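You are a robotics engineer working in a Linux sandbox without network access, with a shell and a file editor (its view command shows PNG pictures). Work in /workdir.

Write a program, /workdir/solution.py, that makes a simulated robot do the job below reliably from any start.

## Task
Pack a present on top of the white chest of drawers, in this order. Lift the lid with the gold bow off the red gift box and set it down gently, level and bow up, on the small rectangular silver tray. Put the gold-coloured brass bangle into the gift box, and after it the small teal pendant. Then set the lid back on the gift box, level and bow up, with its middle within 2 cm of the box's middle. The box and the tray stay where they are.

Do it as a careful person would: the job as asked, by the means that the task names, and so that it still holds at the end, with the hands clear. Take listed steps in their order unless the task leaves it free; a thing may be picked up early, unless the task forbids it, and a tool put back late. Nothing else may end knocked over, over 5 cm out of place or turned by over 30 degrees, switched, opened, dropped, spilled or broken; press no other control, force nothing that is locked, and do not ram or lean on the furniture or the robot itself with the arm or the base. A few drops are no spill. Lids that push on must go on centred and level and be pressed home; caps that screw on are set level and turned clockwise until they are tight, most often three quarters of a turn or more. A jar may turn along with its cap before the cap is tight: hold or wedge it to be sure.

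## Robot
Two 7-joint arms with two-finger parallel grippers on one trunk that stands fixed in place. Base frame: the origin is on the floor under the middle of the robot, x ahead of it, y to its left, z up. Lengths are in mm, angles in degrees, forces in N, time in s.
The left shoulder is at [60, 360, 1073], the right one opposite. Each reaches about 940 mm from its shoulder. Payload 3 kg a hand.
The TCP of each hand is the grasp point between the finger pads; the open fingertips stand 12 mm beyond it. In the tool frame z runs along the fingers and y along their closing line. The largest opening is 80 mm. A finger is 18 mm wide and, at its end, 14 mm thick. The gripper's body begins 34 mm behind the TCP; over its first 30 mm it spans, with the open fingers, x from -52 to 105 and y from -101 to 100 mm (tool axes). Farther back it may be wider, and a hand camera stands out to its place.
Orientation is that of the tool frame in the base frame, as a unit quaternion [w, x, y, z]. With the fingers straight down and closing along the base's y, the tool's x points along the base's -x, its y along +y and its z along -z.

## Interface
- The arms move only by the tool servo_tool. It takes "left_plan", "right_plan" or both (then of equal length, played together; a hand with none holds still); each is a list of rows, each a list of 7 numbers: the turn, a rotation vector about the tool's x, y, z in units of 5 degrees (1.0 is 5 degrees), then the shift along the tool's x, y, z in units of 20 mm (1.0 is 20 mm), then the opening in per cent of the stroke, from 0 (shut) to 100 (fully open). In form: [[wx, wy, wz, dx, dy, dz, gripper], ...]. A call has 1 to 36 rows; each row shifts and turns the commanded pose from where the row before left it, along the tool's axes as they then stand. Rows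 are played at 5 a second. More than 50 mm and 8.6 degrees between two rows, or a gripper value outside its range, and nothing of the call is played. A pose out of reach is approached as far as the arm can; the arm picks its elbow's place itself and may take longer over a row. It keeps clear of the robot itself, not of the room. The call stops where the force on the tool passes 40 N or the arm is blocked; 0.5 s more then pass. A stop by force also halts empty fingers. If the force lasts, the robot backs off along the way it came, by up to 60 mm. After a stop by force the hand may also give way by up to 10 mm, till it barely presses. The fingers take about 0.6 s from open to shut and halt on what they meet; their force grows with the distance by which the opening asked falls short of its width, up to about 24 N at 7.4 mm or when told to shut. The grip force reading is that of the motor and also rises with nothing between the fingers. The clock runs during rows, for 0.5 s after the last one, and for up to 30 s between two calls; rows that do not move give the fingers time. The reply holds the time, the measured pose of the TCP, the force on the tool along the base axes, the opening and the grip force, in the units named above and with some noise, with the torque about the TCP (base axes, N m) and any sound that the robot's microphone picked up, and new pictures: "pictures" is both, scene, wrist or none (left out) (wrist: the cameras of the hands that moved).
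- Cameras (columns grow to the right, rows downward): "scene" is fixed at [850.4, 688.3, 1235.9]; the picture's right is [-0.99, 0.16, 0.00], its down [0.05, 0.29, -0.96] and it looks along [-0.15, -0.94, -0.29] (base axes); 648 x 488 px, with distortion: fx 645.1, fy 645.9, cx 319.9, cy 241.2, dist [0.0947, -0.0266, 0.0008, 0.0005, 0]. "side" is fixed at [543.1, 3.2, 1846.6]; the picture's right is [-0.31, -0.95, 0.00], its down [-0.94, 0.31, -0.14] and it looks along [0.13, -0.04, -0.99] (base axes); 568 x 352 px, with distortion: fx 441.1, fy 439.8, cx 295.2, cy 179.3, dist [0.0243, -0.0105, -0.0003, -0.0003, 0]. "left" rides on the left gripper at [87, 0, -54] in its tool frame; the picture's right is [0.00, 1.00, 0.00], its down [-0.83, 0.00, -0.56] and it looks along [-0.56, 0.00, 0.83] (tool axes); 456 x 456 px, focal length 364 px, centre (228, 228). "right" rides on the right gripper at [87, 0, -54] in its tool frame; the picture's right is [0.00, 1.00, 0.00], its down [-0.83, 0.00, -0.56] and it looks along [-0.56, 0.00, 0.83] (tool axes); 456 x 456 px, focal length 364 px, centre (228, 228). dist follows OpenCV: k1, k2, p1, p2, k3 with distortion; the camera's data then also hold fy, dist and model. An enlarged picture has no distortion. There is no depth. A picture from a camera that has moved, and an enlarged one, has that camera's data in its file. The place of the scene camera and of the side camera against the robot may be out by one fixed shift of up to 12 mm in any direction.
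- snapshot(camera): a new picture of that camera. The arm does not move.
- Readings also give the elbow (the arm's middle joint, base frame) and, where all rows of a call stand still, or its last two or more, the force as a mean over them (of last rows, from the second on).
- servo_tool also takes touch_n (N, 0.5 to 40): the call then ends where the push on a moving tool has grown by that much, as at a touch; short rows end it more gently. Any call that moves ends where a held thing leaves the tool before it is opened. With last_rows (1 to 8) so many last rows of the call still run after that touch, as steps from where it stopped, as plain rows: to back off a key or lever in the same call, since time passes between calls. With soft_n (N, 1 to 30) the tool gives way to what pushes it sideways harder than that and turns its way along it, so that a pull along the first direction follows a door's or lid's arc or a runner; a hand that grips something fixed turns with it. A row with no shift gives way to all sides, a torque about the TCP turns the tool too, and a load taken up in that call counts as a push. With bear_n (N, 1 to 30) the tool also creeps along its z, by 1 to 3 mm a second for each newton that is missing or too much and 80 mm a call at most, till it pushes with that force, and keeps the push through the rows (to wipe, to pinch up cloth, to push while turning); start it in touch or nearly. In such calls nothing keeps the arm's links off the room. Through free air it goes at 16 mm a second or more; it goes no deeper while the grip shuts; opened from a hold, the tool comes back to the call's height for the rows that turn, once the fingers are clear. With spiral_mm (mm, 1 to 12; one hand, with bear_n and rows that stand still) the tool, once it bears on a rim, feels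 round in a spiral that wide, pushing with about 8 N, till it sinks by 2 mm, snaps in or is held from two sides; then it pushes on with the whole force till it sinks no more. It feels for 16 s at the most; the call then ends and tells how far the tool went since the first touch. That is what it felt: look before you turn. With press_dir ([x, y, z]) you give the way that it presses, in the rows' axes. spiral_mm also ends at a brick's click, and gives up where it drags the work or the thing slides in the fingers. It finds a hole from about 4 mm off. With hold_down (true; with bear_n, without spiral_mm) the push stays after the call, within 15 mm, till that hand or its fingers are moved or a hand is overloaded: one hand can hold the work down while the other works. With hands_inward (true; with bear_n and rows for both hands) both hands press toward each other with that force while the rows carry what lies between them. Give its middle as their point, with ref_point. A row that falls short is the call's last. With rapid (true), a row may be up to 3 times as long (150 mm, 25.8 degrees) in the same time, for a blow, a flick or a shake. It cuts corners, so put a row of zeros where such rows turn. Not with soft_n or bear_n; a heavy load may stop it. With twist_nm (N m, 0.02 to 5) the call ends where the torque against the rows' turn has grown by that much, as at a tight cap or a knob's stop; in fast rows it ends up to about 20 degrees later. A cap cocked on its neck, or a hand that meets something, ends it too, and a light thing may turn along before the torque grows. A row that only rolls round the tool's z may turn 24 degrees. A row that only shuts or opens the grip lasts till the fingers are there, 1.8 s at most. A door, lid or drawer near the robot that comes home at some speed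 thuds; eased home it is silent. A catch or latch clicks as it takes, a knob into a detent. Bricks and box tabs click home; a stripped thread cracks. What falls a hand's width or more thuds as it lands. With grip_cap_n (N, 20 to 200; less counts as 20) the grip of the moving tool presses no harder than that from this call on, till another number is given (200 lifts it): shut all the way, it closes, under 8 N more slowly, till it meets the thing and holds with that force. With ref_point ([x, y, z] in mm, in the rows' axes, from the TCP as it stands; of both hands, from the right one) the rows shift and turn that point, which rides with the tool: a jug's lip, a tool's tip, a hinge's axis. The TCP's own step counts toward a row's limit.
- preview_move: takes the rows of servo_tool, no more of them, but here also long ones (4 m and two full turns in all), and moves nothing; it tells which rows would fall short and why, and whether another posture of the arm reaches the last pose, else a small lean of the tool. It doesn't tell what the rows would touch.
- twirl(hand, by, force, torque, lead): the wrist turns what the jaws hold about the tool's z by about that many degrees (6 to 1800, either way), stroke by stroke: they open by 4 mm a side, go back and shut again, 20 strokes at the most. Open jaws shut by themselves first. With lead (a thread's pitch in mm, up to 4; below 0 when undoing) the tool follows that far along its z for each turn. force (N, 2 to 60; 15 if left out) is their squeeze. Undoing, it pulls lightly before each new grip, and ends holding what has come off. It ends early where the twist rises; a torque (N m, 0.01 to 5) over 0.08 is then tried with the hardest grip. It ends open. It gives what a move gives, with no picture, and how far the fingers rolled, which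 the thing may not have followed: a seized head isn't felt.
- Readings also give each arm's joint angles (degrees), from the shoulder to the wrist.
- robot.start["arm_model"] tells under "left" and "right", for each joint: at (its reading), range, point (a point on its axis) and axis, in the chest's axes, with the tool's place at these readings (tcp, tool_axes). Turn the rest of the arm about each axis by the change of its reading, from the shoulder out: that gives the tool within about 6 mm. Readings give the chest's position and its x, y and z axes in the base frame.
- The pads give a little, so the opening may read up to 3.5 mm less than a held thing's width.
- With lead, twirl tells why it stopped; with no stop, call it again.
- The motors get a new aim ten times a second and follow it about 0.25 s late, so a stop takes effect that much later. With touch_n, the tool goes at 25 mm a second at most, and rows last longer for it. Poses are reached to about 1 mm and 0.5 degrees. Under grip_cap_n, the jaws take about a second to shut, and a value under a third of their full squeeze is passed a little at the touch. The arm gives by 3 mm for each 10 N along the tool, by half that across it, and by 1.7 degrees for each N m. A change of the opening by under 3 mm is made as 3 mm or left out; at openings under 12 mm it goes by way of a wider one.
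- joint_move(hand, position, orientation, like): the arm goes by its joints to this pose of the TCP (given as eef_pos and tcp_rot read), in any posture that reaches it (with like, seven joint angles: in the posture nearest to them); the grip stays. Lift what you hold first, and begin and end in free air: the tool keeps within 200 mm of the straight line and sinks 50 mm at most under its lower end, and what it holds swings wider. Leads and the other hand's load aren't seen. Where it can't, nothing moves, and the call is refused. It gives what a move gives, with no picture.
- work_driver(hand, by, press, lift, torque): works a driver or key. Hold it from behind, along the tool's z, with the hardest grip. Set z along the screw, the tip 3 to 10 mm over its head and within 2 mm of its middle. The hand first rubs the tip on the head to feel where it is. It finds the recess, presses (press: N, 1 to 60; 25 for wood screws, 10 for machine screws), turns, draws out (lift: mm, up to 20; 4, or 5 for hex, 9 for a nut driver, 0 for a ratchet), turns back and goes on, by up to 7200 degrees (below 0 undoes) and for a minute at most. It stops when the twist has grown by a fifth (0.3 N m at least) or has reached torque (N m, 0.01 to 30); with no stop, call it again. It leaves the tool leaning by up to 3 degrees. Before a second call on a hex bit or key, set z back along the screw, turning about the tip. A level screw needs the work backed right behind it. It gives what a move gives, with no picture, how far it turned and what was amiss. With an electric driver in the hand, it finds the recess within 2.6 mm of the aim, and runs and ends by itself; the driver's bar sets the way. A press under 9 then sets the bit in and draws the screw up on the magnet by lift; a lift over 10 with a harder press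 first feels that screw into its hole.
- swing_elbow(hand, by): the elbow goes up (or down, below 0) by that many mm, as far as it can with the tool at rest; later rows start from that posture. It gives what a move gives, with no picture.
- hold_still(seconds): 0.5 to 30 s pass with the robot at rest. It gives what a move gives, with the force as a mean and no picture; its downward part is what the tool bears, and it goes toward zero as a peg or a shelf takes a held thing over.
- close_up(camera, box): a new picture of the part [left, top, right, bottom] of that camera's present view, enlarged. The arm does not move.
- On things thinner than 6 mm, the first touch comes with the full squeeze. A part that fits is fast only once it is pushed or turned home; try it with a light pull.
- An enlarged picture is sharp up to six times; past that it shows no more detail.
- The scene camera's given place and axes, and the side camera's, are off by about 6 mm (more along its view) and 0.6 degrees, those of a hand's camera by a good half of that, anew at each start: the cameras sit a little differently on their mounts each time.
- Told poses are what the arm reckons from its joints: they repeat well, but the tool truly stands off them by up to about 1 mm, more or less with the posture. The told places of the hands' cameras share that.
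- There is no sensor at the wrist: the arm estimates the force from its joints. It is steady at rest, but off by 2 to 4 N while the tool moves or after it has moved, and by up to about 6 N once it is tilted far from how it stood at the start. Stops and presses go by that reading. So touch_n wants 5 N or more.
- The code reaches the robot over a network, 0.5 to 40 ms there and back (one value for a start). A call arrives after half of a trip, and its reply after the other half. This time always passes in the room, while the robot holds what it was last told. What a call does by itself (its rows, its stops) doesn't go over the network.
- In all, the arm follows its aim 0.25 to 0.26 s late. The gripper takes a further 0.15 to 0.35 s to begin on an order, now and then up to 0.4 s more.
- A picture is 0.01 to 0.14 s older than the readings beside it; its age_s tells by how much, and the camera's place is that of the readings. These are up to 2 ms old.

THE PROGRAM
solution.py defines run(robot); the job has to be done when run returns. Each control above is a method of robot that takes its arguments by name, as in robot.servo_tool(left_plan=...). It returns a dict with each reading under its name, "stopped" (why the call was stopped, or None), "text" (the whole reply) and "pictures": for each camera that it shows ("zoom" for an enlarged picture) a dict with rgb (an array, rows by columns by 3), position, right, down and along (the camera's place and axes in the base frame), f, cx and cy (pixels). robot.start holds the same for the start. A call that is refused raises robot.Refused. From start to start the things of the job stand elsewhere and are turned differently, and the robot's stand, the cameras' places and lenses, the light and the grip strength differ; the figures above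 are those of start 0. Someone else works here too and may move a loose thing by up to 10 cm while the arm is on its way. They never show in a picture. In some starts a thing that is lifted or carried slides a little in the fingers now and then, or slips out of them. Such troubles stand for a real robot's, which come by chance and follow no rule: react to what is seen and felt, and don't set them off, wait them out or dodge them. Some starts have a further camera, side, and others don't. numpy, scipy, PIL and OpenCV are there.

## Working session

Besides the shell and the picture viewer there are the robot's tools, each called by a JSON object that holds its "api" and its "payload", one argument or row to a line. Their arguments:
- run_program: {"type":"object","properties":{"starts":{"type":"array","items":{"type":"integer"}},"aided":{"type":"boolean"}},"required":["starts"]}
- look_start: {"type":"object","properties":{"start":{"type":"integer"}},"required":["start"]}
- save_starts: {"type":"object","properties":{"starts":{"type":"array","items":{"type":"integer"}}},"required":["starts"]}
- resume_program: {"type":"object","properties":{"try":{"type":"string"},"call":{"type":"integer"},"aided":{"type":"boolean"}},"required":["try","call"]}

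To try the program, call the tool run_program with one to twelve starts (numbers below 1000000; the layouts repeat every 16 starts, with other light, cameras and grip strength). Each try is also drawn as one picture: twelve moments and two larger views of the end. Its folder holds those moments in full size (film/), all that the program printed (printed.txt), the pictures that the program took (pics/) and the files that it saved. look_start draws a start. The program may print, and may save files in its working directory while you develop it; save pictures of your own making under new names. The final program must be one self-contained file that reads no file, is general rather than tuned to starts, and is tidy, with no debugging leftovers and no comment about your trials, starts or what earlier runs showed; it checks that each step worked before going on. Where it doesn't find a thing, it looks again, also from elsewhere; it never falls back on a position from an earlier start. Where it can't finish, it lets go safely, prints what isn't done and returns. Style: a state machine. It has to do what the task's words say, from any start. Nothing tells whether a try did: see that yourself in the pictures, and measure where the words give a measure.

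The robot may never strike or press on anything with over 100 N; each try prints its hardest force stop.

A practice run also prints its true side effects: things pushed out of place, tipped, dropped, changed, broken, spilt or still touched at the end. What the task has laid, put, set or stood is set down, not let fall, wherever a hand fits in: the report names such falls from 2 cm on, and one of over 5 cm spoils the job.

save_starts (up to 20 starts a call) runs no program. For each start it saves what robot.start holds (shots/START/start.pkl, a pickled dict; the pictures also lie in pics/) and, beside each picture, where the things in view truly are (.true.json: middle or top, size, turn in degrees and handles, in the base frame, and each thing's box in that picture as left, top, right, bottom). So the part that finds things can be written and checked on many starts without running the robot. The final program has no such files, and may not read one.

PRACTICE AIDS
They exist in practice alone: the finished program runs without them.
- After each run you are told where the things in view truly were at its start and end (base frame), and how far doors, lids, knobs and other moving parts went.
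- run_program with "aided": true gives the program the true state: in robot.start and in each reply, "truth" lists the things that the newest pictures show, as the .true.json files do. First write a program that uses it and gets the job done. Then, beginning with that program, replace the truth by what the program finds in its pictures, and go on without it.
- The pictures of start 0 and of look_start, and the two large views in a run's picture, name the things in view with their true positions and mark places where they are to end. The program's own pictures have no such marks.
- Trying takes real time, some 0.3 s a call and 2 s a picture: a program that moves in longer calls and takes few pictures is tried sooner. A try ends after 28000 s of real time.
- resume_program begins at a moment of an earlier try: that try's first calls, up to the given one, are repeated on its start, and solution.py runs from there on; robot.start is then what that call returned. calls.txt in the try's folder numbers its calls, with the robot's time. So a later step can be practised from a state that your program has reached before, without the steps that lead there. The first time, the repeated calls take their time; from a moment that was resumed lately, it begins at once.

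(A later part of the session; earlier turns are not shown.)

```bash
cd /workdir && cat build.sh && wc -l src/*.py && cat src/g_job.py
```

```text
#!/bin/bash
cd /workdir
if [ "$1" = final ]; then cat src/*.py > solution.py; else cat src/*.py rec.py > solution.py; fi
python3 -m py_compile solution.py && wc -l solution.py
  123 src/a_head.py
  478 src/b_see.py
  108 src/c_arm.py
   78 src/d_hand.py
  172 src/e_room.py
  278 src/f_plan.py
  484 src/g_job.py
 1721 total


# ---------------------------------------------------------------- the job

STEPS = (("lid", "tray"), ("bangle", "box"), ("pendant", "box"), ("lid", "box"))
STEP_NAMES = ("the lid onto the tray", "the bangle into the box", "the pendant into the box", "the lid onto the box")
MOST_TRIES, MOST_MISSES, MOST_STATES = 14, 4, 350


def parked(hand):
    return Pose([560, SIDE[hand.name] * 450, TOP + 290], leaning(0, 35))


def survey_poses(hand):
    return [Pose([650, SIDE[hand.name] * y, TOP + 385], leaning(0, 45)) for y in (450, 260, 70)]


class Packer:
    """The state machine. Each state is a method that gives the next state, or None at the end."""

    def __init__(self, robot):
        self.robot = robot
        self.hands = [Hand(robot, name) for name in HANDS]
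        self.hand = None        # the hand that is out over the top
        self.scene = None
        self.step = self.tries = self.searches = self.misses = 0
        self.plan = None
        self.held = None        # the pose of the thing in the hand, in the tool's frame
        self.gripped = None     # that pose as the fingers shut
        self.taken_from = None

    @property
    def name(self):
        return STEPS[self.step][0]

    @property
    def target(self):
        return STEPS[self.step][1]

    def run(self):
        state = self.unfold
        for _ in range(MOST_STATES):
            try:
                state = state()
            except (Setback, self.robot.Refused) as why:
                print("Setback:", why)
                state = self.recover
            if state is None:
                return
        self.give_up()

    # ------------------------------------------------------------ states

    def unfold(self):
        """Turns both cameras to the far side, outward round, and finds where they truly sit."""
        for hand in self.hands:
            side = SIDE[hand.name]
            hand.move(Pose([580, side * 300, TOP + 320], leaning(90 * side, 0)))
            hand.move(Pose([600, side * 380, TOP + 340], leaning(0, 15)))
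            hand.easy_posture = hand.joints
        return self.survey

    def survey(self):
        """Pictures the whole top from above and finds the things and the clutter on it."""
        self.use(None)
        views = []
        for hand in self.hands:
            own = []
            hand.set_fingers(STROKE)
            for pose in survey_poses(hand):
                hand.move(pose)
                own.append(hand.look())
            hand.move(parked(hand))
            if self.scene is None:
                hand.mount = calibrate([hand.first_view, *own])
            views += own
        scene = self.scene = self.scene or Scene(views)
        if "box" in scene.poses and not scene.holds("box", "lid"):
            scene.locate_box(views)
        for name in ("lid", "tray", "bangle", "pendant"):
            if not scene.is_hidden(name) and not scene.locate(name, views):
                scene.poses.pop(name, None)
        self.note_closed_box()
        scene.map_clutter(views)
        return self.choose

    def choose(self):
        """Picks the step that is due, and a hand and grip for it."""
        scene, step = self.scene, self.due_step()
        if step == len(STEPS):
            return self.finish
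        if step != self.step:
            self.step, self.tries, self.searches = step, 0, 0
        self.tries += 1
        if self.tries > MOST_TRIES:
            return self.give_up
        if self.name not in scene.poses or self.target not in scene.poses:
            return self.search
        plan = best_transfer(scene, self.hands, self.name, self.target, self.hand)
        if self.name == "bangle" and (plan is None or plan.score < 6):
            plan = best_drag(scene, self.hands, plan.score + 8 if plan else -np.inf) or plan
        self.plan = plan or best_relay(scene, self.hands, self.name, self.target)
        if self.plan is None:
            print("No clear way to take the", self.name)
            self.tries += 3
            return self.survey
        return self.approach

    def approach(self):
        """Looks at the thing from near by, and again from right over it."""
        self.use(self.plan.hand)
        self.hand.set_fingers(self.plan.opening)
        for close in (False, True):
            before = self.scene.poses[self.name]
            tool = before @ self.plan.grip
            if close:
                self.travel(tool.moved(UP * (lift_at(self.scene, before.p) if self.plan.shift is None else HOOK_LIFT)))
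            else:
                self.travel_to_best(vantages(tool, 45, 55))
            closed = self.scene.holds("box", "lid")
            pose = self.scene.locate(self.name, [self.hand.look()], 140)
            if pose is None:
                return self.search
            if not close and self.name != "lid" and self.scene.holds("box", self.name):
                return self.choose
            if close and apart(pose.p, before.p) < 5 and abs(pose.tilt - before.tilt) > 4:
                # From right over it, too much of the thing is hidden to tell its tilt.
                pose = self.scene.poses[self.name] = before
            if closed and self.step == 0:
                self.scene.poses["box"] = level(*pose.p[:2], TOP, pose.yaw)
            if apart(pose.p, before.p) > 12 or np.linalg.norm(turn_of(pose.R @ before.R.T)) > 16:
                return self.choose
        if not self.plan_is_clear():
            return self.choose
        return self.grasp if self.plan.shift is None else self.draw_nearer

    def draw_nearer(self):
        """Hooks a fingertip into the bangle and slides it to where it can be gripped."""
        self.reach_down()
        self.hand.move(self.hand.pose.moved(self.plan.shift), SLOW)
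        self.hand.move(self.hand.pose.moved(-3 * self.plan.shift / np.linalg.norm(self.plan.shift)), SLOW)
        self.scene.poses["bangle"] = self.scene.poses["bangle"].moved(self.plan.shift)
        self.hand.rise(HOOK_LIFT)
        return self.choose

    def grasp(self):
        """Grips the thing."""
        hand, pose, grip = self.hand, self.scene.poses[self.name], GRIPS[self.name]
        self.reach_down()
        hand.set_fingers(grip.squeeze)
        if not -4 < hand.opening - grip.width < (10 if self.name == "pendant" else 5):
            hand.set_fingers(grip.entry)
            raise Setback(f"the fingers missed the {self.name}")
        lies_free = pose.p[2] - TOP < TRAY_HEIGHT + 3 and pose.tilt < 3 and not at_box(self.scene, pose.p)
        self.taken_from, self.misses = pose if lies_free else None, 0
        self.held = self.gripped = hand.pose.inverse() @ pose
        return self.free_lid if self.lid_is_over_box() and 5 < pose.tilt < 18 and self.tries < 8 else self.pick_up

    def free_lid(self):
        """A slightly cocked lid may be jammed on the box and would take it along: presses it home, to grip it anew.
        One that does not give lies on the box's rim and can be lifted as it is."""
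        hand, box = self.hand, self.scene.poses["box"]
        yaw = (hand.pose @ self.held).yaw
        seat = level(*box.p[:2], TOP + LID_SEAT, yaw + wrap(box.yaw - yaw, 90)) @ self.held.inverse()
        hand.press(seat)
        if hand.pose.p[2] - seat.p[2] > 8:
            return self.pick_up
        self.let_go()
        return self.check

    def pick_up(self):
        """Lifts the thing just clear, a lid after turning it level, and looks whether it came along."""
        hand, pose, from_box = self.hand, self.hand.pose @ self.held, self.lid_is_over_box()
        if self.name == "lid" and pose.tilt > 3:
            sag = LID_HALF * np.sin(np.radians(pose.tilt))
            hand.move(level(*(pose.p + UP * sag), pose.yaw) @ self.held.inverse(), SLOW)
        hand.rise(lift_at(self.scene, (hand.pose @ self.held).p))
        if not self.still_held(hand.look()):
            return self.recover
        return self.leave_box if from_box else self.carry

    def leave_box(self):
        """Draws the lid back a little, to see that the box has stayed behind."""
        hand, over = self.hand, self.hand.pose
        self.travel_to_best(vantages(over, 35, CARRY_HEIGHT - (over @ self.held).p[2]))
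        view = hand.look()
        if not self.still_held(view):
            return self.recover
        view = view.without((hand.pose @ self.held)(BODIES["lid"]))
        if self.tries >= 8 or not box_is_gone(self.scene.poses["box"], view):
            return self.carry
        print("The box has come along with the lid")
        self.tries += 1
        hand.move(over, SLOW)
        return self.free_lid

    def carry(self):
        """Brings the thing to just short of its target, and looks at both."""
        place, before = self.placement(), self.scene.poses[self.target]
        if place is None:
            self.taken_from = None
        if place is None or self.misses > MOST_MISSES:
            return self.set_aside
        back = {"lid": 95, "bangle": 80, "pendant": 60}[self.name]
        self.travel_to_best(vantages(place.tool, back, CARRY_HEIGHT - (place.tool @ self.held).p[2]))
        view = self.hand.look()
        if not self.still_held(view):
            return self.recover
        if np.linalg.norm(self.held.p - self.gripped.p) > 8 and self.target == "box" and self.tries < 4:
            print("The", self.name, "has slid in the fingers")
            return self.set_aside
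        view = view.without((self.hand.pose @ self.held)(BODIES[self.name]))
        if self.target == "tray":
            return self.set_aside if self.tries < 4 and tray_is_gone(before, view) else self.set_down
        pose = self.scene.locate_box([view], 140, inside=self.name != "lid")
        if pose is None:
            return self.set_aside
        return self.carry if apart(pose.p, before.p) > 15 else self.set_down

    def set_down(self):
        """Lowers the thing onto its seat, and lets go only if it got there."""
        hand = self.hand
        for close in (False, True):
            place = self.placement()
            if place is None:
                return self.set_aside
            over = place.tool.moved(UP * lift_at(self.scene, (place.tool @ self.held).p))
            if close:
                hand.move(over, SLOW)
            else:
                self.travel(over, touched_at(self.target))
                if not self.still_held(hand.look()):
                    return self.recover
        *via, seat = nesting(place.tool, self.held) if self.misses and self.step == 3 else [place.tool]
        touched = hand.lower(seat, 0.0 if self.name == "pendant" else FEEL, via)
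        if hand.pose.p[2] - seat.p[2] > {"lid": 5.0, "bangle": 16.0, "pendant": 12.0}[self.name]:
            raise Setback(f"the {self.name} stopped short of its seat")
        if self.target == "tray" and not touched and self.tries < 4:
            return self.set_aside
        self.let_go()
        return self.check

    def check(self):
        """Looks whether the thing lies where it was put."""
        self.travel_to_best(vantages(self.hand.pose, 45, 20))
        view = self.hand.look()
        if self.name != "lid":
            self.scene.locate_box([view], 30)
        return self.choose if self.scene.locate(self.name, [view], 140) else self.search

    def set_aside(self):
        """Frees the hand, so as to look at everything anew and take another grip."""
        self.put_down()
        return self.survey

    def recover(self):
        """After a setback: gets clear, and goes on with the thing in the hand or looks for it."""
        self.tries += 1
        if self.scene is None or self.tries > MOST_TRIES + 4:
            return self.give_up
        if self.hand is None:
            return self.survey
        hand = self.hand
        if self.held is not None and self.still_held(hand.look()):
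            hand.rise(float(np.clip(CARRY_HEIGHT - (hand.pose @ self.held).p[2], 0, self.lift())))
            self.misses += 1
            return self.carry
        if self.held is not None:
            print("Lost the", self.name)
            last = hand.pose @ self.held
            self.scene.poses[self.name] = level(*last.p[:2], TOP, last.yaw)
            self.held = None
            hand.set_fingers(GRIPS[self.name].entry)
        hand.rise(float(np.clip(TOP + 90 - hand.pose.p[2], 0, self.lift())))
        return self.survey if self.searches else self.search

    def search(self):
        """Looks for a missing thing: where it was, then from above, then closely all over the top."""
        scene = self.scene
        name = self.name if self.target in scene.poses or self.name not in scene.poses else self.target
        self.searches += 1
        if name in scene.poses and self.peer(name, scene.poses[name].p):
            self.searches = 0
            return self.choose
        if self.searches == 1:
            return self.survey
        places = [scene.poses[other].p for other in ("box", "tray") if other in scene.poses]
        places += [np.array([scene.front + x, scene.middle + y, TOP])
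                   for y in (0, -170, 170, -340, 340) for x in (90, 230, 370)]
        scene.poses.pop(name, None)
        if any(self.peer(name, place) for place in places):
            self.searches = 0
            self.note_closed_box()
            return self.choose
        print("Can't find the", name)
        return self.give_up

    def finish(self):
        self.use(None)
        print("The present is packed.")

    def give_up(self):
        """Sets down what is held, withdraws and tells what is left."""
        for action in (self.put_down, self.let_go, lambda: self.use(None)):
            try:
                action()
            except (Setback, self.robot.Refused) as why:
                print("Setback:", why)
        print("Not done:", "; ".join(STEP_NAMES[self.step:]))

    # ------------------------------------------------------------ what the states share

    def due_step(self):
        """The first step whose result is not there. The lid's stay on the tray counts once it was seen."""
        holds = self.scene.holds
        if self.step == 0 and not holds("tray", "lid"):
            return 0
        due = next((k for k in (1, 2, 3) if not holds(STEPS[k][1], STEPS[k][0])), len(STEPS))
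        return 0 if due < 3 and holds("box", "lid") else due

    def note_closed_box(self):
        """At the outset the box is hidden under its lid."""
        poses = self.scene.poses
        if "box" not in poses and "lid" in poses:
            poses["box"] = level(*poses["lid"].p[:2], TOP, poses["lid"].yaw)
            poses["lid"] = poses["box"].moved(UP * LID_SEAT)

    def use(self, hand):
        """Parks the hand that is out, unless it is the one wanted."""
        if self.hand not in (None, hand):
            out = Pose([640, SIDE[self.hand.name] * 260, TOP + 230], leaning(0, 35))
            self.travel(out if self.route(out) else Pose(out.p, self.hand.pose.R))
            back, self.hand = self.hand, None
            back.move(parked(back))
            back.unwind()
        self.hand = hand

    def space(self, touched=()):
        return Space(self.scene, self.hand.opening, touched, self.held and (self.name, self.held))

    def route(self, goal, touched=()):
        return self.space(touched).route(self.hand.arm, self.hand.joints, self.hand.pose, goal)

    def travel(self, goal, touched=()):
        way = self.route(goal, touched)
        if way is None:
            raise Setback("no clear way")
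        for pose in way:
            self.hand.move(pose, FAST if self.held is None else CAREFUL)

    def travel_to_best(self, options):
        station = self.space().best(self.hand.arm, self.hand.joints, options)
        if station is None:
            raise Setback("no clear place to look from")
        self.travel(station.tool)

    def peer(self, name, place):
        """Looks closely at a place with the hand that gets there best. Tells whether the thing showed."""
        space, stations = Space(self.scene, STROKE), []
        for hand in self.hands:
            bearing = heading_of(place - hand.arm.shoulder)
            options = [(Pose([*place[:2], TOP + height] - back * toward(heading), leaning(heading, lean)),
                        0.2 * (110 - height) + 0.2 * abs(back - 40) - 8 * (hand is self.hand))
                       for heading, lean, height, back
                       in product((bearing, bearing - 25), (30, 40), (110, 90), (40, 90))]
            stations.append((space.best(hand.arm, hand.joints, options), hand))
        station, hand = max(stations, key=lambda item: item[0].score if item[0] else -np.inf)
        if station is None:
            return False
        self.use(hand)
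        self.travel(station.tool)
        hand.set_fingers(STROKE)
        return self.scene.locate(name, [hand.look()]) is not None

    def plan_is_clear(self):
        """Whether the rest of the plan is clear in the posture that the arm has come to."""
        hand, tool = self.hand, self.scene.poses[self.name] @ self.plan.grip
        way = [hand.pose, tool] if self.plan.shift is None else [hand.pose, tool, tool.moved(self.plan.shift)]
        return self.space(beneath(self.scene, self.name)).along(hand.arm, hand.joints, way, TIGHT - 2) >= TIGHT - 2

    def reach_down(self):
        """Lowers the fingers to the planned grip. For the flat pendant they feel for the surface under it."""
        hand, tool = self.hand, self.scene.poses[self.name] @ self.plan.grip
        hand.move(tool.at_height(hand.pose.p[2]), SLOW)
        touched = hand.lower(tool, FEEL if self.name == "pendant" else 0.0)
        if hand.pose.p[2] - tool.p[2] > 2.5:
            raise Setback(f"the fingers met something over the {self.name}")
        if touched:
            hand.rise(DISC_GRIP)

    def lid_is_over_box(self):
        return self.name == "lid" and apart((self.hand.pose @ self.held).p, self.scene.poses["box"].p) < 15

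    def fit_in_hand(self, view, held):
        """The thing's pose that fits the view best near this pose in the tool's frame, and the share that agrees."""
        edges, spread = bangle_edges, (4, 4, 4, 4, 4, 5)
        if self.name == "lid":
            edges, view = held_lid_edges, view.without(self.scene.poses["box"](BOX_SHAPE))
        elif self.name == "pendant":
            edges, spread = pendant_back_edges if self.scene.face_down else pendant_edges, (4, 4, 1, 0.02, 0.02, 0.02)
        pose, share, _ = max((fit_thing(edges, view.tool @ held, [view], spread, reaches) for reaches in (NEAR, USUAL)),
                             key=lambda fit: fit[1])
        if share < 0.75:
            wide = fit_thing(edges, pose, [view], 2.5 * np.array(spread), FAR)
            pose, share, _ = max((pose, share, 0), wide, key=lambda fit: fit[1])
        return pose, share

    def feels_held(self):
        return abs(self.hand.opening - self.hand.asked) >= 4

    def still_held(self, view):
        """Whether the thing is in the fingers; notes how it sits there now."""
        if not self.feels_held():
            return False
        pose, share = self.fit_in_hand(view, self.held)
        if share > 0.35:
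            self.held = self.hand.pose.inverse() @ pose
        return True

    def clings(self, held, width):
        """Whether the thing, which sat like this in fingers so far apart, has come up with one of them."""
        view, play = self.hand.look(), (self.hand.opening - width) / 2
        pose, share = max((self.fit_in_hand(view, held.moved([0, side * play, 0])) for side in (1, -1)),
                          key=lambda fit: fit[1])
        return share > 0.7 and (view.tool @ held).p[2] - pose.p[2] < 8

    def lift(self):
        return lift_at(self.scene, [*self.hand.pose.p[:2], TOP + BOX_FLOOR])

    def placement(self):
        return best_place(self.scene, self.hand.arm, self.hand.joints, self.name, self.held, self.target)

    def put_down(self):
        """Sets the held thing down where it came from or on a free spot, or else right where it is.
        If it meets something on the way down, another spot is tried."""
        if self.held is None:
            return
        hand, lift = self.hand, CARRY_HEIGHT - TOP
        for spots_left in (3, 2, 1, 0):
            options = seats(self.scene, self.name, "top") + ([(self.taken_from, -20)] if self.taken_from else [])
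            station = self.space(["tray"]).best(hand.arm, hand.joints,
                                                [(seat @ self.held.inverse(), cost) for seat, cost in options], lift)
            if station:
                self.travel(station.tool.moved(UP * lift), ["tray"])
            goal = station.tool if station else hand.pose.moved(UP * (TOP - (hand.pose @ self.held).p[2]))
            hand.lower(goal)
            if hand.pose.p[2] - goal.p[2] < 15 or not spots_left:
                break
            self.scene.note_obstacle((hand.pose @ self.held).p)
            self.taken_from = None
            hand.rise(max(lift - (hand.pose.p[2] - goal.p[2]), 5))
        self.let_go()

    def let_go(self):
        """Frees the thing. One that clings to a finger is gripped again, set down and freed anew."""
        if self.held is None:
            return
        hand, seat, held, width = self.hand, self.hand.pose, self.held, self.hand.opening
        self.scene.poses[self.name], self.held = seat @ held, None
        for _ in range(4):
            self.lift_fingers_off()
            if not self.clings(held, width):
                return
            print("The", self.name, "clings to a finger")
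            hand.set_fingers(GRIPS[self.name].squeeze)
            hand.lower(seat)
        self.lift_fingers_off()

    def lift_fingers_off(self):
        """Undoes the grip and rises. So as not to hook the bangle, the fingers narrow over the pendant."""
        hand, place = self.hand, self.scene.poses[self.name].p
        if self.name == "pendant" and at_box(self.scene, place):
            hand.set_fingers(hand.opening + 5)
            hand.rise(3.0)
            hand.set_fingers(15.0)
            if hand.opening > 19:
                hand.set_fingers(hand.opening + 5)
        else:
            hand.set_fingers(GRIPS[self.name].entry)
        hand.rise(lift_at(self.scene, place))


def run(robot):
    Packer(robot).run()
```

```bash
cd /workdir && cat src/a_head.py src/d_hand.py && cat rec.py rec_stop.py
```

```text
"""Pack a present: lid onto the tray, bangle and pendant into the gift box, lid back on.

Lengths are in mm and angles in degrees, in the base frame unless noted. The hands work with
their cameras on the far side, leaning forward: that reaches under the wall cabinet and lets
the cameras look straight down.
"""
from collections import namedtuple
from copy import copy
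from itertools import product

import cv2
import numpy as np
from scipy import ndimage
from scipy.spatial import cKDTree
from scipy.spatial.transform import Rotation

HANDS = ("left", "right")
SIDE = {"left": 1.0, "right": -1.0}
UP = np.array([0.0, 0.0, 1.0])

# The furniture.
TOP = 860.0
TOP_DEPTH, TOP_WIDTH = 470.0, 930.0
CABINET_BEHIND_FRONT = 306.0
CABINET_UNDERSIDE = TOP + 245.0

# The things. Each has its origin in the middle of its underside.
LID_HALF, LID_HEIGHT, LID_ROUND, LID_BEVEL = 44.5, 29.0, 6.0, 2.5
KNOT_TOP, LOOP_TURN, RIBBON_HALF = 52.0, 7.0, 9.25
LID_SEAT = 6.0
BOX_HALF, BOX_INSIDE, BOX_HEIGHT, BOX_FLOOR = 40.2, 38.7, 32.0, 4.0
TRAY_HALF, TRAY_HEIGHT = (65.0, 45.0), 9.0
RING_OUTSIDE, RING_INSIDE, RING_HEIGHT = 33.6, 31.8, 16.0
DISC_RADIUS, DISC_HEIGHT, FACE_RADIUS, EYE_REACH = 13.0, 5.5, 11.5, 21.0

# The gripper, in its own frame.
STROKE = 80.0
FINGER_HALF, FINGER_TIP, FINGER_THICK = 10.1, 12.0, 14.0
PAD_THICK, PAD_BACK = 9.0, -3.1
PAD_PROFILE = ((10.1, PAD_BACK), (-10.1, PAD_BACK), (10.1, 9.8), (7.9, FINGER_TIP))


# ---------------------------------------------------------------- poses

def turn(vector):
    """The rotation matrix of a rotation vector."""
    return cv2.Rodrigues(np.radians(np.asarray(vector, float)))[0]


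def turn_of(matrix):
    """The rotation vector of a rotation matrix."""
    return Rotation.from_matrix(matrix).as_rotvec(degrees=True)


def wrap(angle, period=360.0):
    return (angle + period / 2) % period - period / 2


def toward(heading):
    return np.array([np.cos(np.radians(heading)), np.sin(np.radians(heading)), 0.0])


def heading_of(vector):
    return float(np.degrees(np.arctan2(vector[1], vector[0])))


def apart(a, b):
    """The level distance between two points."""
    return float(np.hypot(a[0] - b[0], a[1] - b[1]))


class Pose:
    """A place p and axes R (as columns)."""

    def __init__(self, p, R=np.eye(3)):
        self.p, self.R = np.asarray(p, float), R

    def __matmul__(self, other):
        return Pose(self(other.p), self.R @ other.R)

    def __call__(self, points):
        return np.asarray(points) @ self.R.T + self.p

    def inverse(self):
        return Pose(-self.R.T @ self.p, self.R.T)

    def moved(self, shift):
        return Pose(self.p + shift, self.R)

    def at_height(self, z):
        return Pose([self.p[0], self.p[1], z], self.R)

    def steps_to(self, goal, shift, angle):
        """Evenly spaced poses on the straight way to goal, the last being goal."""
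        way, twist = goal.p - self.p, turn_of(self.R.T @ goal.R)
        n = int(np.ceil(max(np.linalg.norm(way) / shift, np.linalg.norm(twist) / angle, 1)))
        return [Pose(self.p + way * k / n, self.R @ turn(twist * k / n)) for k in range(1, n + 1)]

    @property
    def yaw(self):
        return heading_of(self.R[:, 1]) - 90.0

    @property
    def tilt(self):
        return float(np.degrees(np.arccos(np.clip(self.R[2, 2], -1, 1))))


def level(x, y, z, yaw=0.0):
    return Pose([x, y, z], turn(UP * yaw))


def leaning(heading, lean):
    """Tool axes with the fingers leaning toward heading and the camera on the far side."""
    return turn(UP * heading) @ turn([0, -lean, 0]) @ np.diag([1.0, -1.0, -1.0])


def corners(xs, ys, zs):
    return np.array(list(product(xs, ys, zs)), float)


def circle(radius, z, n=48):
    a = np.linspace(0, 2 * np.pi, n, endpoint=False)
    return np.stack([radius * np.cos(a), radius * np.sin(a), np.full(n, z)], 1)


# ---------------------------------------------------------------- moving a hand

FAST, CAREFUL, SLOW = (40.0, 8.0), (20.0, 5.0), (7.0, 2.0)
FEEL = 9.0


class Setback(Exception):
    """A move was cut short, or there is no clear way for it."""


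class Hand:
    """One arm with its gripper and its camera."""

    def __init__(self, robot, name):
        self.robot, self.name = robot, name
        self.arm = Arm(name, robot.start)
        self.mount = MOUNT
        self.asked = STROKE
        self.easy_posture = None
        self.read(robot.start)
        self.first_view = View(robot.start["pictures"][name], self.pose, self.opening)

    def read(self, reply):
        w, x, y, z = reply[self.name + "_tcp_rot"]
        self.pose = Pose(reply[self.name + "_eef_pos"], Rotation.from_quat([x, y, z, w]).as_matrix())
        self.joints = np.array(reply[self.name + "_joint angles"], float)
        self.opening = float(reply[self.name + "_opening"])

    def play(self, poses, **options):
        """Goes through the poses, one row each, and gives the last reply."""
        rows = []
        for a, b in zip([self.pose] + poses, poses):
            step = a.inverse() @ b
            rows.append([float(v) for v in (*turn_of(step.R) / 5, *step.p / 20, 100 * self.asked / STROKE)])
        for first in range(0, len(rows), 36):
            reply = self.robot.servo_tool(**{self.name + "_plan": rows[first:first + 36]}, **options)
            self.read(reply)
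            if reply["stopped"]:
                break
        return reply

    def move(self, goal, pace=FAST):
        reply = self.play(self.pose.steps_to(goal, *pace))
        if reply["stopped"]:
            raise Setback(reply["stopped"])

    def lower(self, goal, beyond=FEEL, via=()):
        """Feels its way to goal and up to `beyond` lower, slowly at the end. Tells whether it touched."""
        stops, poses = [self.pose, *via], []
        for a, b in zip(stops, via):
            poses += a.steps_to(b, 2.2, 2.0) + [b]
        near = goal.moved(UP * min(3.0, stops[-1].p[2] - goal.p[2]))
        poses += stops[-1].steps_to(near, 2.2, 2.0) + near.steps_to(goal.moved(-UP * beyond), 0.7, 2.0)
        return bool(self.play(poses, touch_n=6.0)["stopped"])

    def press(self, goal):
        """Pushes slowly and firmly toward goal."""
        self.play(self.pose.steps_to(goal, 0.8, 1.0), touch_n=20.0)

    def unwind(self):
        """Brings a wound-up shoulder or wrist back to its easy posture. The tool needs free air all round."""
        if np.any(np.abs(self.joints - self.easy_posture)[[0, 2, 4]] > (45, 45, 90)):
            x, y, z, w = Rotation.from_matrix(self.pose.R).as_quat().tolist()
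            self.read(self.robot.joint_move(hand=self.name, position=self.pose.p.tolist(), orientation=[w, x, y, z],
                                            like=self.easy_posture.tolist()))

    def rise(self, by):
        self.move(self.pose.moved(UP * by), SLOW)

    def set_fingers(self, opening):
        self.asked = float(np.clip(opening, 0, STROKE))
        self.play([self.pose] * 2)

    def look(self):
        picture = self.play([self.pose], pictures="wrist")["pictures"][self.name]
        return View(picture, self.pose, self.opening, self.mount)


import builtins as _b, traceback as _tb, time as _t
_LOG = open("trace.txt", "w")
Pose.__repr__ = lambda self: "[%.1f, %.1f, %.1f] yaw %.1f tilt %.1f" % (*self.p, wrap(self.yaw), self.tilt)


def _note(*a):
    _b.print(*a, file=_LOG, flush=True)


def print(*a):
    _note("PRINT", *a)
    _b.print(*a)


class _Recorder:
    def __init__(self, robot):
        self._r, self.start, self.Refused = robot, robot.start, robot.Refused
        self.log = [("start", {}, robot.start)]

    def __getattr__(self, name):
        def call(**kw):
            reply = getattr(self._r, name)(**kw)
            self.log.append((name, kw, reply))
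            h = kw.get("hand") or ("left" if "left_plan" in kw else "right")
            _note("      #%d %s t=%.0f n=%d %s op %.1f F%s q%s %s%s" % (
                len(self.log) - 1, h[0], reply["time_s"], len(kw.get(h + "_plan", "")), reply[h + "_eef_pos"], reply[h + "_opening"],
                [round(x) for x in reply[h + "_ft_force"]], [round(x) for x in reply[h + "_joint angles"]],
                "PIC " if reply.get("pictures") else "", "STOP " + reply["stopped"] if reply["stopped"] else ""))
            if reply.get("truth") and reply.get("pictures"):
                _note("        truth", [(t["name"].split()[-1], t.get("centre"), t.get("yaw"), t.get("foot_top_z")) for t in reply["truth"]
                                 if t["name"] in ("box lid", "gift box", "brass bangle", "teal resin pendant")])
            return reply
        return call


def _wrap(cls, name, after):
    f = getattr(cls, name)

    def g(self, *a, **k):
        if after is None:
            _note("STATE", name, self.step)
        r = f(self, *a, **k)
        if after:
            _note("   ", name, after(self, a, r))
        return r
    setattr(cls, name, g)


for _n in "survey choose approach draw_nearer grasp free_lid pick_up leave_box carry set_down check set_aside recover search finish give_up".split():
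    _wrap(Packer, _n, None)
_fits = []
_fit0 = fit_thing


def fit_thing(*a):
    r = _fit0(*a)
    _fits.append(r)
    return r


def _last(n=2):
    out = "nfit %d " % len(_fits) + " | ".join("%s %.2f %.2f" % f for f in _fits[-n:])
    _fits.clear()
    return out


_wrap(Scene, "locate", lambda s, a, r: "%s -> %s   %s" % (a[0], r, _last()))
_wrap(Packer, "still_held", lambda s, a, r: "%s held %s   %s" % (r, s.held.p.round(1), _last()))
_wrap(Packer, "clings", lambda s, a, r: "%s at %.1f   %s" % (r, (s.hand.pose @ a[0]).p[2], _last(6)))
_bt = best_transfer
_big = box_is_gone


def box_is_gone(*a):
    r = _big(*a)
    _note("    box_is_gone", r, _last(1))
    return r


def best_transfer(scene, hands, name, *a):
    r = _bt(scene, hands, name, *a)
    t = r and scene.poses[name] @ r.grip
    _note("    plan", name, r and "%s score %.0f lean %.0f head %.0f" % (r.hand.name, r.score, 180 - t.tilt, wrap(tool_heading(t))))
    return r


class _Hybrid:
    """Answers from an old log up to the resumed moment, then from the robot."""
    def __init__(self, robot, log):
        self._r, self._log, self.start, self.Refused, self._k = robot, log, log[0][2], robot.Refused, 0
        self._n = min(range(len(log)), key=lambda k: abs(log[k][2]["time_s"] - robot.start["time_s"]))
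        _note("hybrid up to", self._n)

    def __getattr__(self, name):
        def call(**kw):
            if self._k < self._n:
                self._k += 1
                old = self._log[self._k]
                if old[0] != name or set(old[1]) != set(kw):
                    _note("MISMATCH", self._k)
                return old[2]
            return getattr(self._r, name)(**kw)
        return call


def run(robot):
    import pickle, os
    resumed = robot.start["time_s"] > 5
    if resumed and os.path.exists("/workdir/v/resume.txt"):
        robot, resumed = _Hybrid(robot, pickle.load(open(open("/workdir/v/resume.txt").read().strip() + "/log.pkl", "rb"))), False
    r = _Recorder(robot)
    if resumed:
        _note("resumed", list(robot.start))
        z = [[0, 0, 0, 0, 0, 0, 100]]
        r.start = {**robot.start, **robot.servo_tool(left_plan=z, right_plan=z, pictures="wrist")}
        if "arm_model" not in r.start:
            r.start["arm_model"] = pickle.load(open("/workdir/runs/014_start52/log.pkl", "rb"))[0][2]["arm_model"]
        r.log[0] = ("start", {}, r.start)
    p = Packer(r)
    if resumed:
        for h in p.hands:
            if h.pose.p[0] > 700:
                h.move(Pose([620, h.pose.p[1], h.pose.p[2] + 25], h.pose.R))
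                h.move(Pose([640, SIDE[h.name] * 260, TOP + 230], leaning(0, 35)))
                h.move(parked(h))
            h.easy_posture = h.joints
        p.unfold = p.survey
    try:
        p.run()
    except Exception:
        _note(_tb.format_exc())
        raise
    finally:
        pickle.dump(r.log, open("log.pkl", "wb"))


_choose = Packer.choose
Packer.choose = lambda self: self.finish if self.due_step() > 0 else _choose(self)
```

```bash
cd /workdir && cat src/f_plan.py && ls runs | tail -20
```

```text
# ---------------------------------------------------------------- planning

LEANS = (15, 20, 25, 30, 35, 39, 42, 45, 50)
ROOMY, TIGHT = 14.0, 4.0
EASY_REACH = 790.0

# The fingers' opening on the way in, as asked for the grip and as it then reads; the best lean.
Grip = namedtuple("Grip", "entry squeeze width lean")
GRIPS = {"lid": Grip(38.0, 0.0, 17.0, 33), "bangle": Grip(12.0, 44.0, 33.0, 28), "pendant": Grip(37.0, 0.0, 24.6, 18)}
KNOT_GRIP, RING_GRIP, DISC_GRIP, DISC_RELEASE = 46.0, 4.5, 1.5, 6.5
HOOK_DEPTH, HOOK_LIFT = 9.0, 15.0

CARRY_HEIGHT, HOVER, SHORT = TOP + BOX_HEIGHT + 16.0, 20.0, 12.0

Station = namedtuple("Station", "score tool joints")


def at_box(scene, place):
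    return "box" in scene.poses and apart(place, scene.poses["box"].p) < 70


def lift_at(scene, place):
    """How far the hand goes straight up and down over a thing at this place."""
    return max(HOVER, CARRY_HEIGHT - place[2] if at_box(scene, place) else 0)


class Space:
    """How clear of everything a hand stays. Its fingers and their load may touch the things in touched."""

    def __init__(self, scene, opening, touched=(), load=None):
        carried = () if load is None else (load[0],)
        self.front = scene.front
        self.for_body, self.for_tips = scene.tree(carried), scene.tree((*carried, *touched))
        self.tips, self.load = finger_spheres(opening), load
        if load is not None:
            underside = BODIES[load[0]][BODIES[load[0]][:, 2] < 1]
            self.tips = np.vstack([self.tips, np.insert(load[1](underside), 3, 1.0, axis=1)])

    def gap(self, tree, spheres):
        x, _, z, radius = spheres.T
        things = tree.query(spheres[:, :3], distance_upper_bound=radius.max() + 30)[0]
        wall = self.front + TOP_DEPTH - x
        cabinet = np.hypot(np.maximum(self.front + CABINET_BEHIND_FRONT - x, 0), np.maximum(CABINET_UNDERSIDE - z, 0))
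        return np.min(np.minimum.reduce([things, wall, cabinet]) - radius)

    def clearance(self, arm, joints, tool):
        """The least gap, that of the fingers counting double as their place is better known.
        A load that is not well over the top counts as tight."""
        body = np.vstack([arm.spheres(joints), placed(tool, HAND_SPHERES)])
        most = np.clip(tool(self.load[1].p)[0] - self.front, TIGHT + 1, 30) if self.load else 30
        return min(most, np.min(body[:, 2] - body[:, 3]) - TOP, self.gap(self.for_body, body),
                   2 * self.gap(self.for_tips, placed(tool, self.tips)))

    def along(self, arm, joints, poses, enough=TIGHT):
        """The least clearance on the straight ways between the poses, or the first that is under enough."""
        least = np.inf
        for a, b in zip(poses, poses[1:]):
            for tool in a.steps_to(b, 18, 6):
                joints = arm.solve(joints, tool)
                least = -np.inf if joints is None else min(least, self.clearance(arm, joints, tool))
                if least < enough:
                    return least
        return least

    def rate(self, arm, joints, tool, cost, lift):
        """A station, scored by its clearance, also when lifted, and by how easily the arm stands there; or None."""
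        askew, gap = abs(wrap(tool_heading(tool) - heading_of(tool.p - arm.shoulder))), np.inf
        for pose in (tool.moved(UP * lift), tool) if lift else (tool,):
            joints = arm.solve(joints, pose) if askew < 100 else None
            if joints is None or arm.slack(joints) < 0:
                return None
            gap = min(gap, self.clearance(arm, joints, pose))
            if gap < TIGHT:
                return None
        # A wrist that is bent backward makes the arm wind itself up.
        ease = 0.4 * min(arm.slack(joints), 25) - 0.1 * askew - max(askew - 75, 0) - max(-joints[5], 0)
        return Station(gap - 2 * max(ROOMY - gap, 0) + ease - cost, tool, joints)

    def best(self, arm, joints, options, lift=0.0):
        """The best station among options, which are (tool pose, cost); or None."""
        stations = filter(None, (self.rate(arm, joints, tool, cost, lift) for tool, cost in options))
        return max(stations, key=lambda station: station.score, default=None)

    def headroom(self, arm, joints, tool, wanted):
        """The height to which the tool can rise and keep the wanted clearance."""
        z = tool.p[2]
        while z < TOP + 220 and self.along(arm, joints, [tool.at_height(z), tool.at_height(z + 8)], wanted) >= wanted:
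            z += 8
        return z

    def route(self, arm, joints, start, goal):
        """The lowest and straightest roomy way to goal as a list of poses, else the clearest, else None.
        At each end it goes straight up as far as there is room, and out from under the cabinet if need be."""
        there = arm.solve(joints, goal)
        if there is None:
            return None
        now = self.clearance(arm, joints, start) - 1
        wanted = min(ROOMY, now, self.clearance(arm, there, goal) - 1)
        tops = self.headroom(arm, joints, start, wanted), self.headroom(arm, there, goal, wanted)
        base = min(max(start.p[2], goal.p[2]), TOP + 110)
        ways = []
        for rise, *shifts in product((0, 12, 25, 45, 70, 110), (0, 80, 170), (0, 80, 170)):
            legs = []
            for end, top, shift in zip((start, goal), tops, shifts):
                up = end.at_height(np.clip(base + rise, end.p[2], top))
                out = up.moved([-shift, 0, 0])
                legs.append([end, up, out, out.at_height(max(base + rise, end.p[2])) if shift else out])
            way = distinct(legs[0]) + distinct(legs[1])[::-1]
            ways.append((6 * rise + sum(np.linalg.norm(a.p - b.p) for a, b in zip(way, way[1:])), way))
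        best, best_gap = None, min(TIGHT - 2, now)
        for _, way in sorted(ways, key=lambda item: item[0]):
            gap = self.along(arm, joints, way, best_gap + 1 if best else best_gap)
            if gap >= best_gap + bool(best):
                best, best_gap = way[1:], gap
                if gap >= wanted:
                    break
        return best


def distinct(poses):
    """The poses without those that lie where the one before does."""
    return poses[:1] + [b for a, b in zip(poses, poses[1:]) if np.linalg.norm(a.p - b.p) > 1]


def tool_heading(tool):
    return heading_of(tool.R[:, 1]) + 90.0


def tip_depth(lean):
    """How far the fingertips reach under the TCP."""
    return FINGER_HALF * np.sin(np.radians(lean)) + FINGER_TIP * np.cos(np.radians(lean))


def grips(name, lean):
    """Tool poses in a thing's frame, with their costs: they hold the lid by its knot, the bangle from
    inside, and the pendant by its rim, clear of its eye."""
    axes, spins = leaning(0, lean), np.arange(0, 360, 7.5)
    if name == "lid":
        place, costs = UP * KNOT_GRIP - 4.5 * axes[:, 2], {LOOP_TURN / 2: 0, LOOP_TURN / 2 + 180: 0}
    elif name == "bangle":
        # The more they lean, the sooner the fingers meet the box's rim.
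        place, costs = (-2, 0, RING_GRIP + tip_depth(lean)), dict.fromkeys(spins, max(lean - 35, 0))
    else:
        place = (0, 0, DISC_GRIP + tip_depth(lean))
        costs = {spin: max(abs(wrap(spin, 180)) - 35, 0) ** 2 / 40 for spin in spins}
    return [(level(0, 0, 0, spin) @ Pose(place, axes), cost) for spin, cost in costs.items()]


def free_spots(scene, name):
    """A few places on the top with room for a thing, between the arms and where any lean suits them."""
    grid = corners(scene.front + np.arange(75.0, 290.0, 15.0), scene.middle + np.arange(-360.0, 361.0, 15.0), (TOP,))
    room = scene.tree([name]).query(grid + UP * 5)[0] - np.linalg.norm(BODIES[name][:, :2], axis=1).max()
    cost = np.hypot(grid[:, 0] - EASY_REACH, grid[:, 1] / 2) - 4 * np.minimum(room, 45) + 1000 * (room < 0)
    spots = []
    for spot in grid[np.argsort(cost)]:
        if len(spots) < 4 and all(apart(spot, other) > 40 for other in spots):
            spots.append(spot)
    return spots


def seats(scene, name, target):
    """The poses in which a thing may be let go at its target, with their costs."""
    if target == "top":
        return [(level(*spot, yaw), 3 * rank) for rank, spot in enumerate(free_spots(scene, name))
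                for yaw in range(0, 360, 20)]
    if target == "tray":
        # Turned against the tray, the lid bridges the tray's rims and lies level.
        base, height = "tray", TRAY_HEIGHT
        costs = {yaw: abs(yaw % 90 - 45) / 10 for yaw in range(0, 360, 5) if 20 <= yaw % 90 <= 70}
    elif name == "lid":
        base, height, costs = "box", LID_SEAT, dict.fromkeys(range(0, 360, 90), 0)
    elif name == "bangle":
        base, height, costs = "box", BOX_FLOOR, dict.fromkeys(np.arange(0, 360, 7.5), 0)
    else:
        base, height, costs = "bangle", BOX_FLOOR + DISC_RELEASE, dict.fromkeys(range(0, 360, 10), 0)
    pose = scene.poses[base]
    return [(level(*pose.p[:2], TOP + height, pose.yaw + yaw), cost) for yaw, cost in costs.items()]


def nesting(tool, held):
    """Tool poses that seat a lid on a box that is a few mm off: its near corner dips past the box's rim
    and is drawn in till the box lies in it; then the lid is levelled. The last pose is the seat."""
    lid, rim = tool @ held, BOX_HEIGHT - LID_SEAT
    out = min((toward(lid.yaw + angle) for angle in range(45, 360, 90)), key=lambda way: way @ tool.R[:, 2])
    dipped = Pose(lid.p + UP * (rim + 3), turn(8 * np.cross(UP, out)) @ lid.R)
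    way = (dipped.moved(4.5 * out + 8 * UP), dipped.moved(4.5 * out), dipped.moved(-4 * out),
           lid.moved(-5.5 * out + UP * (rim - 5)), lid.moved(-5.5 * out))
    return [pose @ held.inverse() for pose in way]


def vantages(tool, back, rise):
    """Tool poses behind and over tool from which to look at its place, with their costs."""
    return [(tool.moved(UP * (rise + higher) - (back + farther) * toward(tool_heading(tool))),
             0.3 * abs(higher) + 0.4 * abs(farther))
            for higher in (-30, -15, 0, 12, 25, 40, 60) for farther in (-30, -15, 0, 15, 30)]


def touched_at(target):
    return (target, "bangle", "pendant") if target == "box" else (target,)


def beneath(scene, name):
    """The thing and what it lies on or in."""
    return [other for other, pose in scene.poses.items()
            if other == name or other in ("box", "tray") and apart(pose.p, scene.poses[name].p) < 30]


def best_place(scene, arm, joints, name, held, target):
    """The best station at which to let go of a thing that has the pose held in the tool's frame; or None.
    The hand feels its way into the box, so at a pinch it will do if the way is clear to a little short of there."""
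    space = Space(scene, GRIPS[name].width, touched_at(target), (name, held))
    options = seats(scene, name, target)
    for short in (0.0, SHORT) if target == "box" and name != "lid" else (0.0,):
        tools = [(seat.moved(UP * short) @ held.inverse(), cost + 2 * short) for seat, cost in options]
        station = space.best(arm, joints, tools, lift_at(scene, options[0][0].p) - short)
        if station:
            return station._replace(tool=station.tool.moved(-UP * short))
    return None


# A hand, its pose in the thing's frame and its opening on the way in; for a drag, the shift.
Plan = namedtuple("Plan", "score hand grip opening shift")


def best_transfer(scene, hands, name, target, busy=None):
    """The hand and grip that best take a thing from where it lies to its target, or None."""
    space, pose = Space(scene, GRIPS[name].entry, beneath(scene, name)), scene.poses[name]
    options = []
    for hand, lean in product(hands, LEANS):
        pick = space.best(hand.arm, hand.joints, [(pose @ grip, cost) for grip, cost in grips(name, lean)],
                          lift_at(scene, pose.p))
        if pick:
            options.append((pick, hand, 4 * (hand is busy) - 0.3 * abs(lean - GRIPS[name].lean)))
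    best = None
    for pick, hand, bonus in sorted(options, key=lambda option: -option[0].score - option[2]):
        if best and best.score >= pick.score + bonus:
            break
        grip = pose.inverse() @ pick.tool
        place = best_place(scene, hand.arm, pick.joints, name, grip.inverse(), target)
        if place and not (best and best.score >= place.score + bonus):
            best = Plan(min(pick.score, place.score) + bonus, hand, grip, GRIPS[name].entry, None)
    return best


def best_relay(scene, hands, name, target):
    """How to move a thing that no one grip takes to its target to a free spot from which one does."""
    later = scene.with_pose(name, level(*free_spots(scene, name)[0]))
    return best_transfer(later, hands, name, target) and best_transfer(scene, hands, name, "top")


def best_drag(scene, hands, least):
    """How to draw a bangle that is hard to reach nearer with one or both fingertips hooked into it; or None.
    Both the drag and the transfer after it have to score over least."""
    ring, options = scene.poses["bangle"], []
    for opening, aside, reach in ((0.0, 0, 24), (STROKE, 47, 26.5), (STROKE, -47, 26.5)):
        space = Space(scene, opening, ["bangle"])
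        for hand, lean in product(hands, LEANS[3:-1]):
            c, s, _ = toward(lean)
            heel = FINGER_TIP * s - FINGER_HALF * c - HOOK_DEPTH * s / c
            hook = Pose((-reach - heel, aside, RING_HEIGHT - HOOK_DEPTH + tip_depth(lean)), leaning(0, lean))
            hooks = [(level(*ring.p, heading) @ hook, 0) for heading in range(-70, 60, 5)]
            station = space.best(hand.arm, hand.joints, hooks, HOOK_LIFT)
            if station:
                options.append((station, hand, opening))
    for station, hand, opening in sorted(options, key=lambda option: -option[0].score)[:6]:
        space, plans = Space(scene, opening, load=("bangle", station.tool.inverse() @ ring)), []
        for swerve, length in product((0, -25, 25), (65, 100)):
            shift = -length * toward(tool_heading(station.tool) + swerve)
            gap = space.along(hand.arm, station.joints, [station.tool, station.tool.moved(shift)])
            score, later = min(station.score, 2 * gap), scene.with_pose("bangle", ring.moved(shift))
            after = gap >= TIGHT and score > least and best_transfer(later, [hand], "bangle", "box")
            if after and after.score > least:
                plans.append(Plan(0.7 * score + 0.3 * after.score, hand, ring.inverse() @ station.tool, opening, shift))
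        if plans:
            return max(plans, key=lambda plan: plan.score)
    return None
034_start160
034_start161
034_start162
034_start163
034_start164
035_start156
036_start156
037_start165
037_start166
037_start167
037_start168
037_start169
037_start170
037_start171
037_start172
037_start173
037_start174
037_start175
037_start176
038_start169
```

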